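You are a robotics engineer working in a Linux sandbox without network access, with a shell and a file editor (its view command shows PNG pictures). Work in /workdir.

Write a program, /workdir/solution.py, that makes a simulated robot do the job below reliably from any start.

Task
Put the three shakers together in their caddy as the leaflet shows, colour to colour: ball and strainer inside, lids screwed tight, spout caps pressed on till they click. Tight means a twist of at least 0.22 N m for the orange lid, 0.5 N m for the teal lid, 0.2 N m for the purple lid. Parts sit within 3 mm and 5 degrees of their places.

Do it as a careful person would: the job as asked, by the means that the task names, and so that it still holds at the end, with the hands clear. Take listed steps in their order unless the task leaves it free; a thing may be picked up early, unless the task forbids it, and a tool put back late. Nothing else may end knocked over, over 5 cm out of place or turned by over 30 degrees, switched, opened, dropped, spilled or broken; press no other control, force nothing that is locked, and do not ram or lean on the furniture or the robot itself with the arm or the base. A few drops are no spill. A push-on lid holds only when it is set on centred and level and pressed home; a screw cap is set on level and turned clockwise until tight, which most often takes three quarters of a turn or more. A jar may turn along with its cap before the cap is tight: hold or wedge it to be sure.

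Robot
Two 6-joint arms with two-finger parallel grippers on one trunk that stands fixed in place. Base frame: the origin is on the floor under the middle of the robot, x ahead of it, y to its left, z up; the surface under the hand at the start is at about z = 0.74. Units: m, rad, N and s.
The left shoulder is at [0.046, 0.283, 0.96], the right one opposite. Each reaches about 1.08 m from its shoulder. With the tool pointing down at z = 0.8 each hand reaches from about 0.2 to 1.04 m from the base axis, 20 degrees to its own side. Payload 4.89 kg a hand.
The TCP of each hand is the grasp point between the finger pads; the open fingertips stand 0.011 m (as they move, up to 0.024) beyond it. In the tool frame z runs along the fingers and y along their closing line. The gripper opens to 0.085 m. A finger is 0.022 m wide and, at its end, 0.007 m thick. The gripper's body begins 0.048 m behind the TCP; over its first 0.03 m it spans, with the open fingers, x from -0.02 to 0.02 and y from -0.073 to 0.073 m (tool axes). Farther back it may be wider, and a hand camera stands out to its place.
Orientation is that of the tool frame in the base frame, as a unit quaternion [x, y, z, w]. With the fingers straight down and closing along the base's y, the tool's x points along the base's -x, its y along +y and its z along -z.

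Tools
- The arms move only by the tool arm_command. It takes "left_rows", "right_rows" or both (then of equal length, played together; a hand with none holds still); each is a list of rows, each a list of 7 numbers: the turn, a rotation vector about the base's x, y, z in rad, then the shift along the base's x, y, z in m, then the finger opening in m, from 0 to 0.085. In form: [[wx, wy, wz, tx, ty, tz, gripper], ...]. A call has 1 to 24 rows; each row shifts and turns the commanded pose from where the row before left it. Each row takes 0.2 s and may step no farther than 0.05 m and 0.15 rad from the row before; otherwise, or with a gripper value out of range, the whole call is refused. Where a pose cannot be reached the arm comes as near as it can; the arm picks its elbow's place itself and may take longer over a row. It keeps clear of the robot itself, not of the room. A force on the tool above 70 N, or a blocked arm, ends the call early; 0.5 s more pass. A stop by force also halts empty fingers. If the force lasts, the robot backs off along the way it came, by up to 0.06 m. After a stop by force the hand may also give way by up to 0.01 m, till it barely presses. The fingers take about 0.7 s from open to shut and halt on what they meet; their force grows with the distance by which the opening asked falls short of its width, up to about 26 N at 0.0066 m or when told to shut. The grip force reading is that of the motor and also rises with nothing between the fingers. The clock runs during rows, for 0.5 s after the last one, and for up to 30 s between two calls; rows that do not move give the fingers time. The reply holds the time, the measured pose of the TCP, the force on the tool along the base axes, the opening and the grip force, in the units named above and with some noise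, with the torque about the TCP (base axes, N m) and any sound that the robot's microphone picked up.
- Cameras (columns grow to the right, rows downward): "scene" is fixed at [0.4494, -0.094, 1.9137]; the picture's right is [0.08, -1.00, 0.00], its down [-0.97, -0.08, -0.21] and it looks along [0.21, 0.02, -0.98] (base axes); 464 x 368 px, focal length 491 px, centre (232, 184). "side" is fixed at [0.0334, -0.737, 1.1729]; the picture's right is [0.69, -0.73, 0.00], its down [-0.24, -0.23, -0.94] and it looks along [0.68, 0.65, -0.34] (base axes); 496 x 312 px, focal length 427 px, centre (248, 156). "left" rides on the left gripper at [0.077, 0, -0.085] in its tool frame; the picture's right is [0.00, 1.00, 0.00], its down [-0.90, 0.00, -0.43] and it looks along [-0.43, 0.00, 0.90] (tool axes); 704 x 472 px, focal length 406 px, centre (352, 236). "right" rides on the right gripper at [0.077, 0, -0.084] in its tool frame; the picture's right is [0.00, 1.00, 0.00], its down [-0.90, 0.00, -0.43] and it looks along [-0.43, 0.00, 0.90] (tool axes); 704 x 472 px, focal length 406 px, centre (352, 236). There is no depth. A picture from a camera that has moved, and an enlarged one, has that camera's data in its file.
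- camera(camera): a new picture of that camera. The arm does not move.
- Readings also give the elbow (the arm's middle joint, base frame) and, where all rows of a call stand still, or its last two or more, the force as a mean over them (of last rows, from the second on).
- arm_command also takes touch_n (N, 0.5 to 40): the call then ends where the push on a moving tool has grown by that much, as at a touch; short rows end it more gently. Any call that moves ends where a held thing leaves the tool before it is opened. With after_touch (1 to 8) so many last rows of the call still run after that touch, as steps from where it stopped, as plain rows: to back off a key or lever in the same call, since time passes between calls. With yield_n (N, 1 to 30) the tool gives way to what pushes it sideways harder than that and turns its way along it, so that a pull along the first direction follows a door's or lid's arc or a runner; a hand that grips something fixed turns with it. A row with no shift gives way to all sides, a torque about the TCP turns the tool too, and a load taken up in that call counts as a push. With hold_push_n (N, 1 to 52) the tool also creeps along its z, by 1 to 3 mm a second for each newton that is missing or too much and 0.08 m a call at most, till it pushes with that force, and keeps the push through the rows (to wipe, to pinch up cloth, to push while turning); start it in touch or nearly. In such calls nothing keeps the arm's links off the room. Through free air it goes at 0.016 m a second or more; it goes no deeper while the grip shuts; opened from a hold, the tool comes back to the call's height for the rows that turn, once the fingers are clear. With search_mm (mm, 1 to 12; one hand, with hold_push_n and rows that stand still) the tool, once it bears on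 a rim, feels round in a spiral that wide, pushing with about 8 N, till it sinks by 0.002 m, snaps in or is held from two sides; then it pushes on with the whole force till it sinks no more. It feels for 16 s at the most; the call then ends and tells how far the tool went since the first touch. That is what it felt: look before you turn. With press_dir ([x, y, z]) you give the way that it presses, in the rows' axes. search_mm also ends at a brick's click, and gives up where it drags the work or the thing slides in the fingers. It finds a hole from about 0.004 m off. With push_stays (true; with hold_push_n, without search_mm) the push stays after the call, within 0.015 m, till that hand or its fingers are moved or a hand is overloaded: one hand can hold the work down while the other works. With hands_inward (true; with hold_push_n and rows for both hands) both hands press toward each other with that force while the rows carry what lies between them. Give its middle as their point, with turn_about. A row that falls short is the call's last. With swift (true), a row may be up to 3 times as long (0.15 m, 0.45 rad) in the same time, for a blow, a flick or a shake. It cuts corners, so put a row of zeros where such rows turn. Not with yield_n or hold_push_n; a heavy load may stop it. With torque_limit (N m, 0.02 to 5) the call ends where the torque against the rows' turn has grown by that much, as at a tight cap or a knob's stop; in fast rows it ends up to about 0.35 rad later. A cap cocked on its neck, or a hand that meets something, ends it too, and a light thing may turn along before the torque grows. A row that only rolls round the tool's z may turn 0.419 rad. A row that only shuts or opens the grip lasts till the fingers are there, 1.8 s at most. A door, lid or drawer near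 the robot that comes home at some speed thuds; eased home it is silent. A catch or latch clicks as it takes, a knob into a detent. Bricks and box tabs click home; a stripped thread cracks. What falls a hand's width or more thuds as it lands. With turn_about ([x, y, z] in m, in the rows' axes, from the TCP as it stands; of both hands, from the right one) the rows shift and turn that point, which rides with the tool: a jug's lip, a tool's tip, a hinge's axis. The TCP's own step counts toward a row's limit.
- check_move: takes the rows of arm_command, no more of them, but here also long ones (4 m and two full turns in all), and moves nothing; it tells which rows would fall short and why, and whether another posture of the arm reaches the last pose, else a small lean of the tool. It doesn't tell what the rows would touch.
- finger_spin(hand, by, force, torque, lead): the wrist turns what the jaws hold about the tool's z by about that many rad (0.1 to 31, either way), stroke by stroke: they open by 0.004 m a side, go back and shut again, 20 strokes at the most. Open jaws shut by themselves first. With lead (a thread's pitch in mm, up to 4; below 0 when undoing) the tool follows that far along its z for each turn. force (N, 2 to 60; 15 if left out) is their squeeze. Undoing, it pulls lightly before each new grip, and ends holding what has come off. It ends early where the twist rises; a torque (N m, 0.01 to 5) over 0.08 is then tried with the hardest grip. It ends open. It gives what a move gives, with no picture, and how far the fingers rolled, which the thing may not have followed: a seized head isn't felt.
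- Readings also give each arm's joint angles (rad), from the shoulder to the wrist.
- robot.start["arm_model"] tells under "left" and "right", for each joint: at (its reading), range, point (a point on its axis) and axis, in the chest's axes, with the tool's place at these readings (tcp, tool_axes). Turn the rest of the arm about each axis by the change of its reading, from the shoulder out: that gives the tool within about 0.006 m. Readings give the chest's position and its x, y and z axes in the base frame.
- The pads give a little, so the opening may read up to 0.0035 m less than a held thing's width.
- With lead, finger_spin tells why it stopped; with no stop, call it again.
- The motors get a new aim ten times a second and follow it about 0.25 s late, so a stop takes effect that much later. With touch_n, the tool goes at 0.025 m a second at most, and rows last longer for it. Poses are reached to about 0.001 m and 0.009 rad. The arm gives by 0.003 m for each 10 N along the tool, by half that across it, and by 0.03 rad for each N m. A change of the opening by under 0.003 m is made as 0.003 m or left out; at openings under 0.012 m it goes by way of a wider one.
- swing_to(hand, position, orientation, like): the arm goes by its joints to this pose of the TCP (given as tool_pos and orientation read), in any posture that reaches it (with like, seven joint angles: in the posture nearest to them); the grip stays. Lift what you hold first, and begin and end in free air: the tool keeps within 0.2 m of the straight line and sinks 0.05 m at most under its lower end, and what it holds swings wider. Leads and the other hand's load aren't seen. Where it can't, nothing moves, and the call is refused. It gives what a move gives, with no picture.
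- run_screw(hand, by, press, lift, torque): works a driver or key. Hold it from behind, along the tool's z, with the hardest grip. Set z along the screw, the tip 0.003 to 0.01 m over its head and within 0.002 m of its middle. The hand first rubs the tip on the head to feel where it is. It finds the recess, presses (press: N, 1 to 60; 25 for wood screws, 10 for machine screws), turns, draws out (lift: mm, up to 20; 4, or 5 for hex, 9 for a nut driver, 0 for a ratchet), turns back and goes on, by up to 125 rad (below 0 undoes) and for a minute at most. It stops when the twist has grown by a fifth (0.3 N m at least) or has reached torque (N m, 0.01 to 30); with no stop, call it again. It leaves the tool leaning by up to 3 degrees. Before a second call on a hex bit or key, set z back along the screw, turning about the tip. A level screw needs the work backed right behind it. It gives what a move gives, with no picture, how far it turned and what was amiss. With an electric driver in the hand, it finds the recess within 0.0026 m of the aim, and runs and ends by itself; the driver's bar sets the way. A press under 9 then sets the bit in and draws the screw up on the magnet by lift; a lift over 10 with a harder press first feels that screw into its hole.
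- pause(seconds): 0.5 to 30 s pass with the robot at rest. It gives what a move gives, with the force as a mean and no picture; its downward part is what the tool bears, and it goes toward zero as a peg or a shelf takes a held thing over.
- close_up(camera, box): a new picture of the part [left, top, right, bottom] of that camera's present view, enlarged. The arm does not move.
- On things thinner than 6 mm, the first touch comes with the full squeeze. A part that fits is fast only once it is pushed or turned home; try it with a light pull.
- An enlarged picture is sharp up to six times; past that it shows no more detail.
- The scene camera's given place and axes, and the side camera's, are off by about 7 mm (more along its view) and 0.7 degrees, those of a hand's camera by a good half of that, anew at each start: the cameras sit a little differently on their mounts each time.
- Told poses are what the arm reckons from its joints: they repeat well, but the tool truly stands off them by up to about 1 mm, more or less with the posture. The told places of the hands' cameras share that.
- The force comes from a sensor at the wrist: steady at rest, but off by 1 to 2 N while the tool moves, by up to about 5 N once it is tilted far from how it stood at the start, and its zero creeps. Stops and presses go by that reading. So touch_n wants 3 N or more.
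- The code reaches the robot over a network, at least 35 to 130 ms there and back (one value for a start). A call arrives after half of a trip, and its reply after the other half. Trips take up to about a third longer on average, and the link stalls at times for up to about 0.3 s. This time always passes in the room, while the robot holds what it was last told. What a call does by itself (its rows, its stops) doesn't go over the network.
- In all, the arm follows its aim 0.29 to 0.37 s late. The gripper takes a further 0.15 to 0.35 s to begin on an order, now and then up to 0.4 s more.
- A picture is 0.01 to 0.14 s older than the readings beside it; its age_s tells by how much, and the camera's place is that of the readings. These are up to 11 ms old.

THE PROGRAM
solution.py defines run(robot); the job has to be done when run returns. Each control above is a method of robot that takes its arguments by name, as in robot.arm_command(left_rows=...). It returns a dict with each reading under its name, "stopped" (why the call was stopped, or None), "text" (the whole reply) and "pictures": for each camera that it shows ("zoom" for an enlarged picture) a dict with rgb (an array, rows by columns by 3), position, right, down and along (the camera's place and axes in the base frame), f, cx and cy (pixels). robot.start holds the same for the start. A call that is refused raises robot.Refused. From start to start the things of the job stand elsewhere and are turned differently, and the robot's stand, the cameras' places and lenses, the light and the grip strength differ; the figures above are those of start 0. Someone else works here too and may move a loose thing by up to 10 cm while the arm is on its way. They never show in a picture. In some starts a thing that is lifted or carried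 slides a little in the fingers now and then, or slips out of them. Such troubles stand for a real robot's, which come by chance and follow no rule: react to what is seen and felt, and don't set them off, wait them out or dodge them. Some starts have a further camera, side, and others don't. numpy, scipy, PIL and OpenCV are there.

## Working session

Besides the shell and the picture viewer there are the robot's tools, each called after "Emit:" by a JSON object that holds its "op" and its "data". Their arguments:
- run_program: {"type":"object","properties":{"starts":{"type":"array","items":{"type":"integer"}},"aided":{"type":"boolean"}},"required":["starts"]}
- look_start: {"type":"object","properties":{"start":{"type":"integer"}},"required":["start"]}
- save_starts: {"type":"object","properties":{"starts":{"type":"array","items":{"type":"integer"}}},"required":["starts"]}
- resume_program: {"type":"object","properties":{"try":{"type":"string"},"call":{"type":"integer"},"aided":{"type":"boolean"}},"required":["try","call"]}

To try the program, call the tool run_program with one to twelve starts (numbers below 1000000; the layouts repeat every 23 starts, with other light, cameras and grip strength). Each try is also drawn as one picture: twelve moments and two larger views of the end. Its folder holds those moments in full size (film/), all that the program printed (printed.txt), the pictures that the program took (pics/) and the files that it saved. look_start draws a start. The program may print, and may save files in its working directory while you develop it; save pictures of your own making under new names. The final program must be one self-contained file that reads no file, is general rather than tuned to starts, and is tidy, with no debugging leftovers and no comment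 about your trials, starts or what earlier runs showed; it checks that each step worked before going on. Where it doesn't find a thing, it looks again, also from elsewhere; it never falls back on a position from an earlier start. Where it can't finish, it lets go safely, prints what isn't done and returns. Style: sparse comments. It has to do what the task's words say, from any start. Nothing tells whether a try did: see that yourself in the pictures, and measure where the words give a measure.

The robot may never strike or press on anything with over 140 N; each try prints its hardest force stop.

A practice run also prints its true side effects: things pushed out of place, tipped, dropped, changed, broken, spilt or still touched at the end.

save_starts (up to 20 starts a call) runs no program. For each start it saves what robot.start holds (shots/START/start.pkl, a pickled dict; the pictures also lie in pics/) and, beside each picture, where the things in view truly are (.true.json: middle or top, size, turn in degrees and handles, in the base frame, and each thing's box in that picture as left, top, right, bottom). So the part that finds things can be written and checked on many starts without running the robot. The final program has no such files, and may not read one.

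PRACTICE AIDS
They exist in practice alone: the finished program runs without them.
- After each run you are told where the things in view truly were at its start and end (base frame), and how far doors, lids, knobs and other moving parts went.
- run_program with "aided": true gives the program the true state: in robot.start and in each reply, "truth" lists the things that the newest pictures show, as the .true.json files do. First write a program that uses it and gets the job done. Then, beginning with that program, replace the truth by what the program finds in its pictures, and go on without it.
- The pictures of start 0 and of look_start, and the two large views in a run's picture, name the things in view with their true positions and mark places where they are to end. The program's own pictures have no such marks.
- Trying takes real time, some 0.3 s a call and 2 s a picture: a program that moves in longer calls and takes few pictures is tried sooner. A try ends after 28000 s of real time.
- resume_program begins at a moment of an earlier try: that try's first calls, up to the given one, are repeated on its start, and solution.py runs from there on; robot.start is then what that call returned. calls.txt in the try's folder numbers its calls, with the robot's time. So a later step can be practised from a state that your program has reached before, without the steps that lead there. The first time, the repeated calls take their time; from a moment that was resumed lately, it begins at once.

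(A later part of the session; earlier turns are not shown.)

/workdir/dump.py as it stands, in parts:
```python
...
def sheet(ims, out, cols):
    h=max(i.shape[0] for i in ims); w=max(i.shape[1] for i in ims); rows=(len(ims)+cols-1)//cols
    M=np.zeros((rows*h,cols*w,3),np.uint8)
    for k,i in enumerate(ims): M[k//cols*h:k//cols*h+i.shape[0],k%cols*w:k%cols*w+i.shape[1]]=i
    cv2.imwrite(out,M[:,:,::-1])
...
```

```bash
cd /workdir && cat src/e_job.py
```

```text
# ---------------------------------------------------------------- handling

# Ways to hold a part: its width there, the middle of that stretch along its axis, how far past that middle the
# fingertips may go, how far they pass the axis, the largest angle between tool and axis (degrees), and a cost.
GRIPS = {
    'cup': [(0.053, 0, -0.023, 0.012, 180, 0), (0.052, 0, -0.034, 0.006, 180, 0.4), (0.053, 0, 0.005, 0.01, 180, 0.6)],
    'ball': [(0.0296, 0, 0.009, 0.009, 50, 0), (0.0296, 0, 0.005, 0.005, 50, 0.4)],
    'strainer': [(0.0127, 0.005, 0.004, 0.004, 30, 0), (0.053, -0.002, 0.01, 0.007, 180, 0.6), (0.053, -0.002, 0.006, 0.004, 180, 0.9)],
    'lid': [(0.0606, -0.007, 0.0085, 0.009, 180, 0), (0.0606, -0.007, 0.004, 0.005, 180, 0.4)],
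    'cap': [(0.0255, 0, 0.0055, 0.006, 180, 0), (0.0255, 0, 0.0055, 0.002, 180, 0.2), (0.0255, 0, 0.003, 0.002, 180, 0.5)]}
STRAIGHT, LEANS = np.radians(22), np.radians([-58, 45])
TOPPLE = {'cup': 0.03, 'ball': np.pi, 'strainer': 0.85, 'lid': 0.85, 'cap': 0.3}
SLUMP = {'cup': np.pi / 2, 'ball': 0, 'strainer': 2.6, 'lid': 2.58, 'cap': np.pi / 2}
HOVER = 0.07


def upright(R, held, p):
    """The tool pose, nearest to the axes R, that has the held thing upright at p."""
    R = frame(np.zeros(3), R @ held.axis)[:3, :3].T @ R
    return pose(R, p - R @ held.p)


def about(T, p, angles):
    """T turned about the vertical through p."""
    return pose(turn(np.multiply.outer(angles, UP)), p) @ shifted(T, -p)


def crowding(gap):
    return np.where(gap > 0.001, 40 * np.clip(0.015 - gap, 0, None) + 400 * np.clip(0.005 - gap, 0, None), np.inf)


class Handler(Watcher):
    """Picks parts up however they lie, and stands them upright if need be."""

    def plan_grasp(self, arm, thing, near=None, at=None):
        """The best grasp of the thing, were it at that pose: cost, tool pose, opening and width.
        With near, only grasps that are turned about like that tool pose count."""
        room, thing = self.room(arm, [thing]), thing if at is None else thing.at(at)
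        base = frame(thing.p, thing.axis)
        leans = np.radians([0, *(k * a for a in (10, 20, 30, 40, 50, 60, 75, 90, 105, 120, 135, 150, 165) for k in (1, -1)), 180])
        lean, heading = combinations(leans, np.radians(np.arange(0, 360, 10)) + np.arctan2(*thing.axis[1::-1]))
        R = base[:3, :3] @ pointing(heading, lean)
        slope = angle(R[:, :, 2], -UP)
        tilt = np.maximum(lean - LEANS[1], LEANS[0] - lean).clip(0)
        again = (tilt + np.where(tilt < TOPPLE[thing.kind], 3, 5.5)) * (abs(lean) > STRAIGHT) * (thing.kind != 'ball')
        outward = np.arctan2(*(thing.p - arm.base)[1::-1])
        effort = again + 1.2 * np.minimum(abs(lean), 1) + 0.4 * slope + 0.15 * angle(R[:, :, 1], turn(outward * UP) @ LEFT)
        effort += arm.wariness(R, thing.p)
        allowed = (slope < 1.08) & (True if near is None else (R * near[:3, :3]).sum((1, 2)) > 2.85)
        best = np.inf, None, None, None
        for (width, middle, past, over, steepest, extra), (play, tight) in itertools.product(GRIPS[thing.kind], ((0.016, 0), (0.007, 0.4))):
            order = np.argsort(effort)
            order = order[(allowed & (abs(lean) <= np.radians(steepest) + 1e-6))[order]]
            for i in np.array_split(order, 1 + len(order) // 40):
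                if not len(i) or effort[i[0]] + extra + tight > best[0]:
                    break
                along = middle + np.where(abs(lean[i]) < 1.6, 1, -1) * (over * abs(np.cos(lean[i])) + 0.011 * abs(np.sin(lean[i])) - past)
                T = pose(R[i], thing.p + np.outer(along, thing.axis) + (over - fingertip(width)) * R[i, :, 2])
                coming = np.array([shifted(T, -back * R[i, :, 2]) for back in (0, 0.02, 0.045, HOVER)])
                going = np.array([shifted(T, up * UP) for up in (0, 0.03, 0.06)])
                gap = np.minimum(self.gaps(arm, coming, room, width + play).min(0), self.gaps(arm, going, room, width).min(0))
                cost = effort[i] + extra + tight + crowding(gap) + 3 * np.clip(0.25 - arm.inverse(T)[1], 0, None)
                if cost.min() < best[0]:
                    best = cost.min(), T[cost.argmin()], width + play, width
        return best

    def nudge(self, arm, thing):
        """Rolls or drags a hemmed-in thing toward more room, under the shut fingertips."""
        ways = directions(90, 12) if thing.tilt < 0.8 else [k * unit(np.cross(UP, thing.axis)) for k in (1, -1)]
        way = min(ways, key=lambda way: sum(min(self.plan_grasp(arm, thing, at=shifted(thing.T, by * way))[0], 30) for by in (0.025, 0.05)))
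        along, back, heading, lean = combinations([0, -0.03, 0.03] if thing.kind == 'cup' else [0], [0.4, 0.2, 0],
                                                  np.radians(np.arange(0, 360, 15)), np.radians(np.arange(-60, 61, 15)))
        R, reach = pointing(heading, lean), 0.009 if thing.kind in ('lid', 'strainer') else thing.shape.radius
        height = 1 / max(abs(np.cos(thing.tilt)) / thing.shape.half, np.sin(thing.tilt) / thing.shape.radius)
        top = thing.p + UP * height + np.outer(along, thing.axis * [1, 1, 0]) - np.outer(back * reach, way)
        T = pose(R, top - fingertip(0) * R[:, :, 2] - 0.01 * np.sign(lean)[:, None] * R[:, :, 0])
        strokes = np.outer(0.02 + 0.05 * back, way)
        poses = np.array([shifted(T, d) for d in (0.015 * UP - 0.05 * R[:, :, 2], 0.015 * UP, -0.004 * UP, strokes)])
        cost = crowding(self.gaps(arm, poses, self.room(arm, [thing]), 0).min(0)) + abs(lean) + 10 * abs(along) - 3 * back
        if cost.min() < np.inf:
            i = cost.argmin()
            self.grip(arm, 0)
            self.travel(arm, poses[0, i])
            self.move(arm, poses[1, i])
            self.feel(arm, shifted(T[i], -0.006 * UP), 3, 0.015)
            self.command(arm, np.tile([0, 0, 0, *strokes[i] / 24], (24, 1)), hold_push_n=3, press_dir=[0, 0, -1])
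            thing.T = shifted(thing.T, strokes[i] / 2)
            self.move(arm, shifted(arm.at, 0.015 * UP), 0.04)
            self.withdraw(arm, 0.05)

    def pick(self, arm, thing):
        views = self.study(arm, thing)
        self.refine(views, thing)
        _, T, opening, width = self.plan_grasp(arm, thing)
        if T is None:
            if self.plan_grasp(self.other(arm), thing)[1] is None:
                self.nudge(arm, thing)
            raise Trouble(f'there is no room to grasp the {thing}')
        self.grip(arm, opening)
        self.travel(arm, shifted(T, -HOVER * T[:3, 2]))
        view = self.photo(arm)
        self.notice(view)
        if thing not in self.loose or not self.refine([*views, view], thing):
            raise Trouble(f'the {thing} has moved')
        _, T, opening, width = self.plan_grasp(arm, thing, T)
        if T is None:
            raise Trouble(f'there is no room to grasp the {thing}')
        self.grip(arm, opening)
        self.move(arm, shifted(T, -(HOVER - 0.015) * T[:3, 2]))
        if self.feel(arm, T, 6) and norm(arm.at[:3, 3] - T[:3, 3]) > 0.003:
            arm.misses.append(T)
            self.withdraw(arm)
            raise Trouble(f'the fingers do not get to the {thing}')
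        self.grip(arm, 0)
        if not -0.012 < arm.width - width < 0.004:
            arm.misses.append(T)
            self.grip(arm, opening)
            self.withdraw(arm)
            raise Trouble(f'the fingers missed the {thing}')
        self.forget(thing)
        local = np.linalg.inv(arm.at) @ thing.T
        arm.held = thing.at(frame(local[:3, 3] * [1, 0, 1], unit(local[:3, 2] * [1, 0, 1])))
        self.move(arm, [shifted(arm.at, up * UP) for up in (0.01, 0.06)], np.array([0.04, 0.1]))

    def release(self, arm, play=0.012):
        arm.held = None
        self.grip(arm, arm.width + play)
        self.withdraw(arm, 0.05)

    def set_down(self, arm):
        """Sets the held thing on a free spot: upright if the hand can lean that far, else ready to be stood up."""
        held, room = arm.held, self.room(arm)
        lean = np.arctan2(-held.axis[0], -held.axis[2])
        stances = [(abs(tilt), tilt) for tilt in (lean - np.clip(lean, *(LEANS * k)) for k in (1, 0.85, 0.6)) if abs(tilt) < TOPPLE[held.kind]]
        stances += [(3, tilt) for tilt in SLUMP[held.kind] * np.array([1, -1])] + [(6, lean)]
        places = [(x, y, MAT) for x in (-0.07, 0.06) for y in (-0.36, -0.28, -0.21, 0.21, 0.28, 0.36)]
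        places += [(x, y, TABLE) for x in (-0.21, -0.27) for y in np.linspace(-0.42, 0.42, 9)]
        places = mapped(self.mat, np.array(places))
        free = Room(furniture(None, None)[0], [solid for thing in self.things for solid in thing.solids()], (np.zeros((1, 3)), 0))
        space = free.clearance(places[:, None] + 0.04 * UP, np.zeros(1)) - np.hypot(held.shape.radius, held.shape.half)
        places, space, options = places[space > 0.01], space[space > 0.01], []
        remote = norm(places - arm.at[:3, 3]) + 15 * np.clip(0.06 - space, 0, None) + ~self.other(arm).reaches(places + 0.08 * UP)
        hand = hand_balls(arm.width)
        for effort, tilt in stances:
            R = pointing(np.radians(np.arange(0, 360, 20)), np.array((lean - tilt + np.pi) % (2 * np.pi) - np.pi))
            tips = (hand[:, 3] - (hand[:, :3] - held.p) @ R[0, 2]).max()
            T = pose(R, places[:, None] + UP * max(held.shape.below(R[0] @ held.axis), min(tips, 0.03) + 0.001) - R @ held.p).reshape(-1, 4, 4)
            leaving = np.array([T, shifted(T, -0.05 * T[:, :3, 2])])
            gap = np.minimum(self.gaps(arm, leaving, room, arm.width + 0.014).min(0), self.gaps(arm, shifted(T, 0.04 * UP), room, arm.width, True))
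            cost = effort + crowding(gap) + 3 * np.clip(0.3 - arm.inverse(T)[1], 0, None)
            cost += np.repeat(remote, len(R))
            options += [(cost[i], effort, T[i]) for i in np.argsort(cost)[:30] if cost[i] < np.inf]
        best = np.inf, None, None
        for cost, effort, T in sorted(options, key=lambda option: option[0]):
            if cost < best[0] and effort > 2:
                cost += min(self.plan_grasp(arm, held, at=T @ held.T)[0], 9) - 4
            if cost < best[0]:
                best = cost, effort, T
        _, effort, T = best
        if T is None:
            raise Trouble(f'there is no room to set the {held} down')
        self.travel(arm, shifted(T, 0.04 * UP))
        self.move(arm, shifted(T, 0.015 * UP))
        self.feel(arm, shifted(T, -0.012 * UP), 3.5, 0.012)
        thing = held.at(arm.at @ held.T)
        if effort < 2:
            thing.T = pose(p=thing.p + UP * (held.shape.half - held.shape.below(thing.axis)))
        self.loose.append(thing)
        self.release(arm, 0.014)


# ---------------------------------------------------------------- the job

# Heights of each part's middle over that of its well: where it begins to enter, where it first rests, and its place.
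HEIGHTS = {'cup': (0.07, 0.04, 0.04), 'ball': (0.109, 0.109, 0.004), 'strainer': (0.106, 0.098, 0.098),
           'lid': (0.12, 0.112, 0.1055), 'cap': (0.137, 0.125, 0.124)}
TIGHT = {'orange': 0.22, 'teal': 0.5, 'purple': 0.2}
STEPS = ('cup', 'ball', 'strainer', 'lid', 'twist', 'cap', 'click')


class Job(Handler):
    def seat(self, colour, kind, stage):
        """Where the part's middle belongs at this stage, centred on what carries it."""
        shaker = self.shakers[colour]
        under = shaker[{'cup': 'well', 'cap': 'lid'}.get(kind, 'cup')]
        return np.r_[under.p[:2], shaker['well'].p[2] + HEIGHTS[kind][stage]]

    def targets(self, arm, thing, colours):
        """Those of the shakers that the thing belongs to and that the arm can bring it to."""
        above = {'cup': 0.03, 'ball': 0, 'strainer': 0.012}.get(thing.kind, 0) * UP
        return [colour for colour in colours if (thing.kind in PLAIN or thing.colour == colour)
                and arm.reaches(self.seat(colour, thing.kind, 1) + above)]

    def hands(self, colour):
        """The arm that works on a shaker from above, and the other."""
        over = self.shakers[colour]['well'].p + (HEIGHTS['lid'][0] + 0.02) * UP
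        return (self.right, self.left) if self.right.reaches(over) else (self.left, self.right)

    def fetch(self, kind, colours):
        """Picks up the handiest loose part of the kind, and gives the arm that holds it."""
        options = [(self.plan_grasp(arm, thing)[0] + 2 * max(0, arm.side * (self.mat[1, 3] - thing.p[1]))
                    + thing.failures + 5 * (not self.targets(arm, thing, colours)), arm, thing)
                   for thing in self.loose if thing.kind == kind and (kind in PLAIN or thing.colour in colours) for arm in self.arms]
        if not options:
            return None
        _, arm, thing = min(options, key=lambda option: (option[0], option[2].failures, norm(option[2].p - option[1].base)))
        thing.failures += 1
        self.pick(arm, thing)
        return arm

    def aim(self, arm, colour):
        """Carries the held part over its shaker, and measures both in one picture."""
        held, shaker = arm.held, self.shakers[colour]
        entry, rest = (self.seat(colour, held.kind, stage) for stage in (0, 1))
        headings = np.radians(np.arange(-120, 121, 15))
        T = about(upright(pointing(0., 0.), held, rest), rest, headings)
        over = shifted(T, entry - rest + 0.03 * UP - 0.035 * unit(T[:, :3, 0] * [1, 1, 0]))
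        leaving = np.array([T, shifted(T, -0.05 * T[:, :3, 2])])
        gap = np.minimum(self.gaps(arm, leaving, self.room(arm, list(shaker.values())), arm.width + 0.012).min(0),
                         self.gaps(arm, over, self.room(arm), arm.width, True))
        cost = crowding(gap) + 0.3 * abs(headings)
        if cost.min() == np.inf:
            raise Trouble(f'there is no room to put the {held} in')
        self.travel(arm, over[cost.argmin()])
        view = self.photo(arm)
        thing = self.examine(arm, view)
        if thing.tilt > STRAIGHT:
            raise Trouble(f'the {held} has turned in the fingers')
        if self.track(view, colour, thing):
            return True
        self.locate_caddy(arm)
        return False

    def lower(self, arm, colour):
        """Lowers the held part into its place, and tells whether it got there."""
        held = arm.held
        entry, rest = (self.seat(colour, held.kind, stage) for stage in (0, 1))
        self.move(arm, [upright(arm.at[:3, :3], held, entry + up * UP) for up in (0.025, 0.012, 0.004)], np.array([0.06, 0.05, 0.03]))
        if held.kind == 'ball':
            tips = arm.at[2, 3] - fingertip(arm.width)
            self.move(arm, shifted(arm.at, UP * (self.shakers[colour]['cup'].p[2] + SHAPES['cup'].half + 0.004 - tips)), 0.03)
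            return True
        self.feel(arm, shifted(arm.at, UP * (rest[2] - entry[2] - 0.008)), 4, 0.015)
        overhang = fingertip(arm.width) - held.p[2] - held.shape.half if held.kind == 'cap' else 0
        if self.clicked or (arm.at @ held.T)[2, 3] < rest[2] + 0.003 + np.clip(overhang, 0, 0.006):
            return True
        self.move(arm, upright(arm.at[:3, :3], held, entry + 0.025 * UP), 0.05)
        return False

    def press(self, arm, force):
        """Presses straight down in small steps until a click or the force is reached, and eases off again."""
        before = arm.force[2]
        for _ in range(14):
            if self.clicked or arm.force[2] - before > force or self.command(arm, [[0, 0, 0, 0, 0, -0.0015]])['stopped']:
                break
        self.command(arm, [[0, 0, 0, 0, 0, 0.00045 * np.clip(arm.force[2] - before, 0, 40)]])

    def confirm(self, arm, colour, kind):
        """Looks whether a part of the kind sits in its place. One that is found askew counts as loose again."""
        shaker, views = self.shakers[colour], []
        shaker.pop(kind, None)
        part = Thing(kind, PLAIN.get(kind, colour), np.eye(4))
        ways = [(0.27, 0, 3)] if kind == 'ball' else [(0.21, heading, 70 if kind in ('lid', 'cap') else 40) for heading in (0, 40, -40)]
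        for view in self.looks(arm, self.seat(colour, kind, 2), ways):
            self.mind_caddy(view)
            views.append(view)
            low, high = (self.seat(colour, kind, stage) for stage in (2, 1))
            if kind == 'ball':
                part.T = pose(p=low)
                floor = low + 0.013 * np.array(directions(90, 12) + directions(30, 6))
                seated = view.read(view.mask('yellow'), view.pixels(floor)).mean() > 0.15
            else:
                trials = [part.at(frame((low + high) / 2 + up * UP, axis)) for up in (0, 0.008) for axis in (UP, *directions(14, 4))]
                part = identify(views, trials[:1 if len(views) == 1 else None], self.besides(), SEATED)
                level = part.tilt * max(part.shape.radius, part.shape.half) < 0.0025
                seen = part.share > 0.45 and view.shows_knob(part) if kind == 'strainer' else part.share > 0.5
                seated = seen and level and norm((part.p - low)[:2]) < 0.003 and low[2] - 0.0025 < part.p[2] < high[2] + 0.0025
            if seated:
                part.T = pose(p=[*(low if kind in PLAIN else part.p)[:2], np.clip(part.p[2], low[2], high[2])])
                shaker[kind] = part
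                self.loose = [thing for thing in self.loose if norm(thing.p - part.p) > 0.03 and not (thing.like(part) and kind not in PLAIN)]
                return True
        if part.share > 0.6 and all(norm(thing.p - part.p) > 0.02 for thing in self.loose):
            self.loose.append(part)
        return False

    def add(self, kind, colours):
        """Puts one part of the kind into one of these shakers, or brings it nearer to that. False if none is to be found."""
        self.recover()
        if any(part[0] == kind for part in self.missing()):
            if any([self.confirm(self.hands(colour)[0], colour, kind) for colour in colours]):
                return True
        self.search()
        self.clicked = False
        arm = self.fetch(kind, colours)
        if arm is None:
            self.absent = set()
            return False
        held = arm.held
        targets = self.targets(arm, held, colours)
        if not targets or angle(held.axis, -UP) > STRAIGHT + 0.1 or kind == 'strainer' and arm.width > 0.02:
            self.set_down(arm)
            return True
        colour = max(targets, key=lambda one: norm(self.shakers[one]['well'].p - arm.base))
        if not any(self.aim(arm, colour) and self.lower(arm, colour) for _ in range(4)):
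            raise Trouble(f'the {held} does not go in')
        if kind == 'cap':
            self.press(arm, 24)
        self.release(arm, 0.009 if kind == 'ball' else 0.012)
        self.last_seen = arm.at[:3, 3]
        self.shakers[colour].pop('click', None)
        if kind == 'cap' and self.clicked:
            self.shakers[colour]['click'] = True
        if not self.confirm(arm, colour, kind):
            raise Trouble(f'the {held} does not sit in its place')
        return True

    def centre(self, arm, colour, view):
        """Measures the lid between the open fingers and sets the hand on its axis."""
        lid, cup = (self.shakers[colour][kind] for kind in ('lid', 'cup'))
        trials = {reach: lid.at(lid.T) for reach in (9, 3)}
        for reach, trial in trials.items():
            fit([view], [trial], (0.002, 0.002, 0.004, 0.02, 0.02, 0.02), self.besides(lid), (reach, min(reach, 4), 2.5, 2))
        trial = max(trials.values(), key=lambda trial: trial.share)
        if trial.share < 0.28:
            raise Trouble(f'the {lid} is not where it should be')
        height = max(trial.p[2], self.seat(colour, 'lid', 2)[2] - 0.001)
        lid.T, cup.T = (pose(p=[*trial.p[:2], z]) for z in (height, cup.p[2]))
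        return pose(pointing(np.arctan2(-arm.at[0, 1], arm.at[1, 1]), 0.), lid.p + 0.004 * UP)

    def roll(self, arm, by, **options):
        count = 1 + int(abs(by) / 0.4)
        return self.command(arm, np.tile([0, 0, by / count, 0, 0, 0], (count, 1)), **options)

    def run_down(self, arm, colour):
        """Turns the lid clockwise in long strokes until it is down, or the cup turns along. Ends open round the lid."""
        lid, limit = self.shakers[colour]['lid'], arm.limits[5, 1] - 0.1
        self.grip(arm, 0.071)
        self.travel(arm, pose(pointing(0., 0.), lid.p + 0.06 * UP))
        if self.feel(arm, self.centre(arm, colour, self.photo(arm)), 6):
            raise Trouble(f'the fingers do not get to the {lid}')
        for _ in range(4):
            if lid.p[2] < self.seat(colour, 'lid', 2)[2] + 0.0008:
                break
            self.roll(arm, arm.inverse(arm.at[None])[0][0, 5] * -arm.side + limit)
            self.move(arm, self.centre(arm, colour, self.photo(arm)))
            self.grip(arm, 0)
            stopped = self.roll(arm, -2 * limit, hold_push_n=5, torque_limit=0.3)['stopped']
            self.grip(arm, 0.071)
            self.centre(arm, colour, self.photo(arm))
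            if stopped:
                break
        self.roll(arm, arm.inverse(np.array([arm.at, pose(pointing(0., 0.), arm.at[:3, 3])]))[0][:, 5] @ [-arm.side, arm.side])

    def hold_cup(self, arm, colour):
        """Takes hold of the cup from the front, under the other hand."""
        shaker, cup = self.shakers[colour], self.shakers[colour]['cup']
        heading, lean = combinations(np.radians(np.arange(-30, 31, 5)), np.radians([48, 52, 56]))
        R = pointing(heading + np.arctan2(*shaker['well'].T[1::-1, 0]), lean)
        T = pose(R, cup.p + 0.005 * UP - 0.008 * R[:, :, 2])
        coming = np.array([shifted(T, -back * R[:, :, 2]) for back in (0, 0.03, 0.06, 0.09)])
        cost = crowding(self.gaps(arm, coming, self.room(arm, list(shaker.values())), 0.067).min(0)) + abs(heading) - 2 * lean
        cost += arm.wariness(R, cup.p)
        if cost.min() == np.inf:
            raise Trouble(f'there is no room to hold the {colour} cup')
        self.grip(arm, 0.067)
        self.travel(arm, coming[3, cost.argmin()])
        T, seen = T[cost.argmin()], cup.at(cup.T)
        fit([self.photo(arm)], [seen], (0.004, 0.004, 0.003, 0.02, 0.02, 0.02), self.besides(cup))
        if seen.share < 0.34 or norm(seen.p - cup.p) > 0.008 or self.feel(arm, shifted(T, (seen.p - cup.p) * [1, 1, 0]), 6):
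            arm.misses.append(T)
            raise Trouble(f'the fingers do not get to the {cup}')
        self.grip(arm, 0)
        if abs(arm.width - 2 * cup.shape.radius) > 0.01:
            raise Trouble(f'the fingers missed the {cup}')

    def twist(self, arm, colour):
        """Turns the lid in small steps against the held cup, and gives the highest twist."""
        wanted, most = TIGHT[colour] + 0.38, 0
        for _ in range(12):
            self.roll(arm, 0.45 - np.arctan2(-arm.at[0, 1], arm.at[1, 1]))
            self.move(arm, self.centre(arm, colour, self.photo(arm)))
            idle = arm.moment[2]
            self.grip(arm, 0)
            while most < wanted and np.arctan2(-arm.at[0, 1], arm.at[1, 1]) > -0.45:
                self.check(arm, self.roll(arm, -np.clip((wanted - most) / 14, 0.015, 0.04))['stopped'])
                most = max(most, arm.moment[2] - idle)
            self.roll(arm, 0.03 * most)
            self.grip(arm, 0.071)
            if most > TIGHT[colour] + 0.2:
                break
        return most

    def is_down(self, arm, colour):
        """Looks from the side whether the lid sits as low as it should."""
        lid = self.shakers[colour]['lid']
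        for view in self.looks(arm, lid.p, [(0.21, heading, 70) for heading in (0, 40, -40)]):
            trial = lid.at(lid.T)
            share = fit([view], [trial], (0.004, 0.004, 0.0005, 0.02, 0.02, 0.02), self.besides(lid), axes=view.R)
            if share > 0.28 and abs(trial.p[2] - self.seat(colour, 'lid', 2)[2]) < 0.0025:
                return True
        return False

    def tighten(self, colour):
        (top, side), lid = self.hands(colour), self.shakers[colour]['lid']
        if lid.p[2] > self.seat(colour, 'lid', 2)[2] + 0.002:
            self.run_down(top, colour)
            self.withdraw(top)
        try:
            self.hold_cup(side, colour)
            self.grip(top, 0.071)
            self.travel(top, pose(pointing(0., 0.), lid.p + 0.06 * UP), alone=False)
            try:
                if self.feel(top, self.centre(top, colour, self.photo(top)), 6):
                    raise Trouble(f'the fingers do not get to the {lid}')
                twist = self.twist(top, colour)
            finally:
                self.grip(top, 0.071)
                self.withdraw(top)
                self.park(top)
        finally:
            self.grip(side, 0.067)
            self.withdraw(side, 0.09)
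        if twist < TIGHT[colour] + 0.1 or not self.is_down(side, colour):
            raise Trouble(f'the {lid} is not down and tight')
        self.shakers[colour]['twist'] = twist

    def click(self, colour):
        """Presses a cap home with the shut fingertips."""
        arm, cap = self.hands(colour)[0], self.shakers[colour]['cap']
        top = pose(pointing(0., 0.), cap.p + UP * (cap.shape.half + fingertip(0)))
        self.grip(arm, 0)
        self.travel(arm, shifted(top, 0.02 * UP))
        self.clicked = False
        if self.feel(arm, shifted(top, -0.006 * UP), 4, 0.015):
            self.press(arm, 32)
        self.withdraw(arm, 0.04)
        if not (self.confirm(arm, colour, 'cap') and self.clicked):
            raise Trouble(f'the {cap} has not clicked')
        self.shakers[colour]['click'] = True

    def recover(self):
        """Sets down what a hand still holds, straight below if it gets nowhere else. A cap that has clicked on stays."""
        for arm in self.arms:
            if arm.held:
                self.command(arm, np.zeros((2, 6)))
                if arm.width < 0.006:
                    self.last_seen, arm.held = arm.at[:3, 3], None
                elif self.clicked and arm.held.kind == 'cap':
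                    self.release(arm)
                elif arm.held.failures:
                    self.feel(arm, shifted(arm.at, UP * (TABLE - arm.lowest(arm.at))), 3.5)
                    self.last_seen = arm.at[:3, 3]
                    self.release(arm)
                else:
                    arm.held.failures += 1
                    self.rise(arm, np.clip(OVERHEAD + 0.03 - arm.lowest(arm.at), 0, 0.06))
                    self.set_down(arm)

    def attempt(self, action, *arguments):
        """Runs a step. If it fails in any way, says why and empties the hands."""
        try:
            return action(*arguments)
        except Exception as trouble:
            print(trouble)
            if action != self.recover:
                self.attempt(self.recover)

    def work(self):
        """Goes through the steps in their order, and then once more for what is left."""
        for k, step in 2 * list(enumerate(STEPS)):
            self.absent, misses = set(), 0
            for n in range(18 if step in PARTS else 6):
                colours = [colour for colour, shaker in self.shakers.items() if step not in shaker and all(x in shaker for x in STEPS[:k])]
                if not colours or misses == 2:
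                    break
                if step in PARTS:
                    misses += self.attempt(self.add, step, colours) is False
                else:
                    colour = colours[n % len(colours)]
                    self.attempt(self.tighten if step == 'twist' else self.click, colour)
                    if step not in self.shakers[colour]:
                        self.attempt(self.locate_caddy, self.hands(colour)[0])

    def finish(self):
        self.attempt(self.recover)
        for arm in self.arms:
            self.attempt(self.park, arm)
        for colour in COLOURS:
            undone = [step for step in STEPS if step not in self.shakers.get(colour, ())]
            print(f'{colour} shaker:', 'not done: ' + ', '.join(undone) if undone else f'done, lid tight at {self.shakers[colour]["twist"]:.2f} N m')


def run(robot):
    job = Job(robot)
    if job.attempt(job.survey) or job.attempt(job.survey):
        job.work()
    job.finish()
```

```bash
cd /workdir && export OMP_NUM_THREADS=1 && cat dev/pics.py && ls runs/035_start300011 && ls runs/035_start300011/pics | head -20 && cat > tmp/t50.py <<'E'
import glob,cv2,numpy as np,os
rows=[]
for d in sorted(glob.glob('/workdir/runs/0[23]*_start*')):
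    for c in ('left','right'):
        F=sorted(glob.glob(d+f'/pics/*_{c}.png'))
        if len(F)<6: continue
        v=[]
        for f in F[1:6]:
            im=cv2.imread(f); v.append(((im.max(2)>=250).mean(),(im.min(2)>=250).mean(),np.median(im)))
        rows.append((*np.mean(v,0),os.path.basename(d),c))
rows.sort(reverse=True)
print(len(rows))
for r in rows[:25]: print('%.2f %.2f %3.0f %s %s'%r)
print(np.percentile([r[2] for r in rows],[0,1,10,50,90,99,100]))
E
python3 tmp/t50.py
```

```text
import sys, glob, cv2, json, os, numpy as np
sys.path.insert(0,'/workdir'); from dump import sheet
def files(run):
    F=sorted((f for f in glob.glob(f'/workdir/runs/{run}/pics/*.png') if not os.path.basename(f).startswith('000')), key=lambda f:int(os.path.basename(f).split('_')[0]))
    C=[int(l.split()[0]) for l in open(f'/workdir/runs/{run}/calls.txt') if 'camera' in l]
    return dict(zip(C[::-1],F[::-1]))
if __name__=='__main__':
    run=sys.argv[1]; cols=int(sys.argv[2]); sc=float(sys.argv[3]); ims=[]; crop=None; F=files(run)
    for a in sys.argv[4:]:
        if a.startswith('crop='): crop=list(map(int,a[5:].split(','))); continue
        for n in ([k for k in sorted(F) if int(a.split('-')[0])<=k<=int(a.split('-')[1])] if '-' in a else [int(a)]):
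            im=cv2.imread(F[n])[:,:,::-1]
            if crop: im=im[crop[1]:crop[3],crop[0]:crop[2]]
            im=cv2.resize(im,None,fx=sc,fy=sc,interpolation=cv2.INTER_AREA if sc<1 else cv2.INTER_CUBIC)
            cv2.putText(im,str(n),(3,14),0,.5,(255,0,0),1,cv2.LINE_AA); ims.append(im)
    sheet(ims,'/workdir/tmp/a.png',cols)
calls.txt
film
film.png
log.pkl
pics
printed.txt
snaps.pkl
solution.py
trace.txt
000_left.json
000_left.png
000_right.json
000_right.png
000_scene.json
000_scene.png
000_side.json
000_side.png
004_right.json
004_right.png
006_right.json
006_right.png
009_right.json
009_right.png
011_right.json
011_right.png
014_right.json
014_right.png
016_right.json
016_right.png
299
0.72 0.56 254 035_start300011 right
0.17 0.04 153 035_start300003 left
0.11 0.01 171 023_start273 left
0.11 0.00 140 025_start1023 right
0.10 0.00 144 034_start299997 right
0.10 0.02 158 035_start300002 right
0.07 0.01 143 035_start777777 right
0.06 0.00 121 030_start50046 right
0.06 0.01 122 031_start50046 right
0.06 0.00 122 032_start50046 right
0.06 0.03 153 024_start1026 right
0.06 0.00 108 035_start300004 left
0.06 0.01 115 035_start300003 right
0.05 0.00 145 033_start70016 right
0.05 0.02 142 027_start50019 right
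0.05 0.00 146 035_start300002 left
0.05 0.01 157 034_start299996 left
0.05 0.00 147 035_start300005 left
0.05 0.02 128 033_start70024 left
0.05 0.03 117 025_start1012 left
0.05 0.00 103 024_start1032 left
0.05 0.00 160 030_start50034 right
0.05 0.02 152 023_start270 right
0.05 0.02 147 023_start270 left
0.04 0.00 151 027_start50004 right
[ 84.2   98.38 109.76 125.2  151.2  163.22 254.  ]
```

```bash
cd /workdir && export OMP_NUM_THREADS=1 && cat > tmp/t51.py <<'E'
import glob,cv2,numpy as np,os,sys
sys.path.insert(0,'/workdir'); from dump import sheet
d='/workdir/runs/035_start300011'
for c in ('left','right'):
    F=sorted(glob.glob(d+f'/pics/*_{c}.png'),key=lambda f:int(os.path.basename(f).split('_')[0]))
    print(c,len(F),[int(np.median(cv2.imread(f))) for f in F[::max(1,len(F)//30)]])
ims=[cv2.resize(cv2.imread(d+f'/pics/000_{c}.png')[:,:,::-1],(528,354)) for c in ('right','left','scene','side')]
ims+=[cv2.resize(cv2.imread(d+f'/pics/{c}.png')[:,:,::-1],(528,354)) for c in ('004_right','009_right')]
sheet(ims,'/workdir/tmp/a.png',2)
E
python3 tmp/t51.py; cat runs/035_start300011/pics/000_right.json; ls shots | wc -l
```

```text
left 277 [94, 115, 103, 103, 106, 95, 111, 87, 130, 98, 114, 108, 112, 99, 96, 96, 109, 119, 93, 120, 118, 100, 124, 75, 102, 91, 119, 122, 125, 101, 93]
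right 445 [254, 254, 254, 254, 254, 254, 254, 254, 254, 254, 254, 254, 254, 254, 253, 254, 253, 254, 254, 254, 254, 254, 212, 254, 254, 250, 254, 254, 234, 253, 254, 254]
{"position": [0.4828, -0.2574, 1.1713], "right": [0.0005, 1.0, -0.0002], "down": [0.9029, -0.0004, 0.4297], "along": [0.4297, -0.0003, -0.9029], "f": 405.9, "cx": 352.0, "cy": 236.0, "age_s": 0.021}83
```

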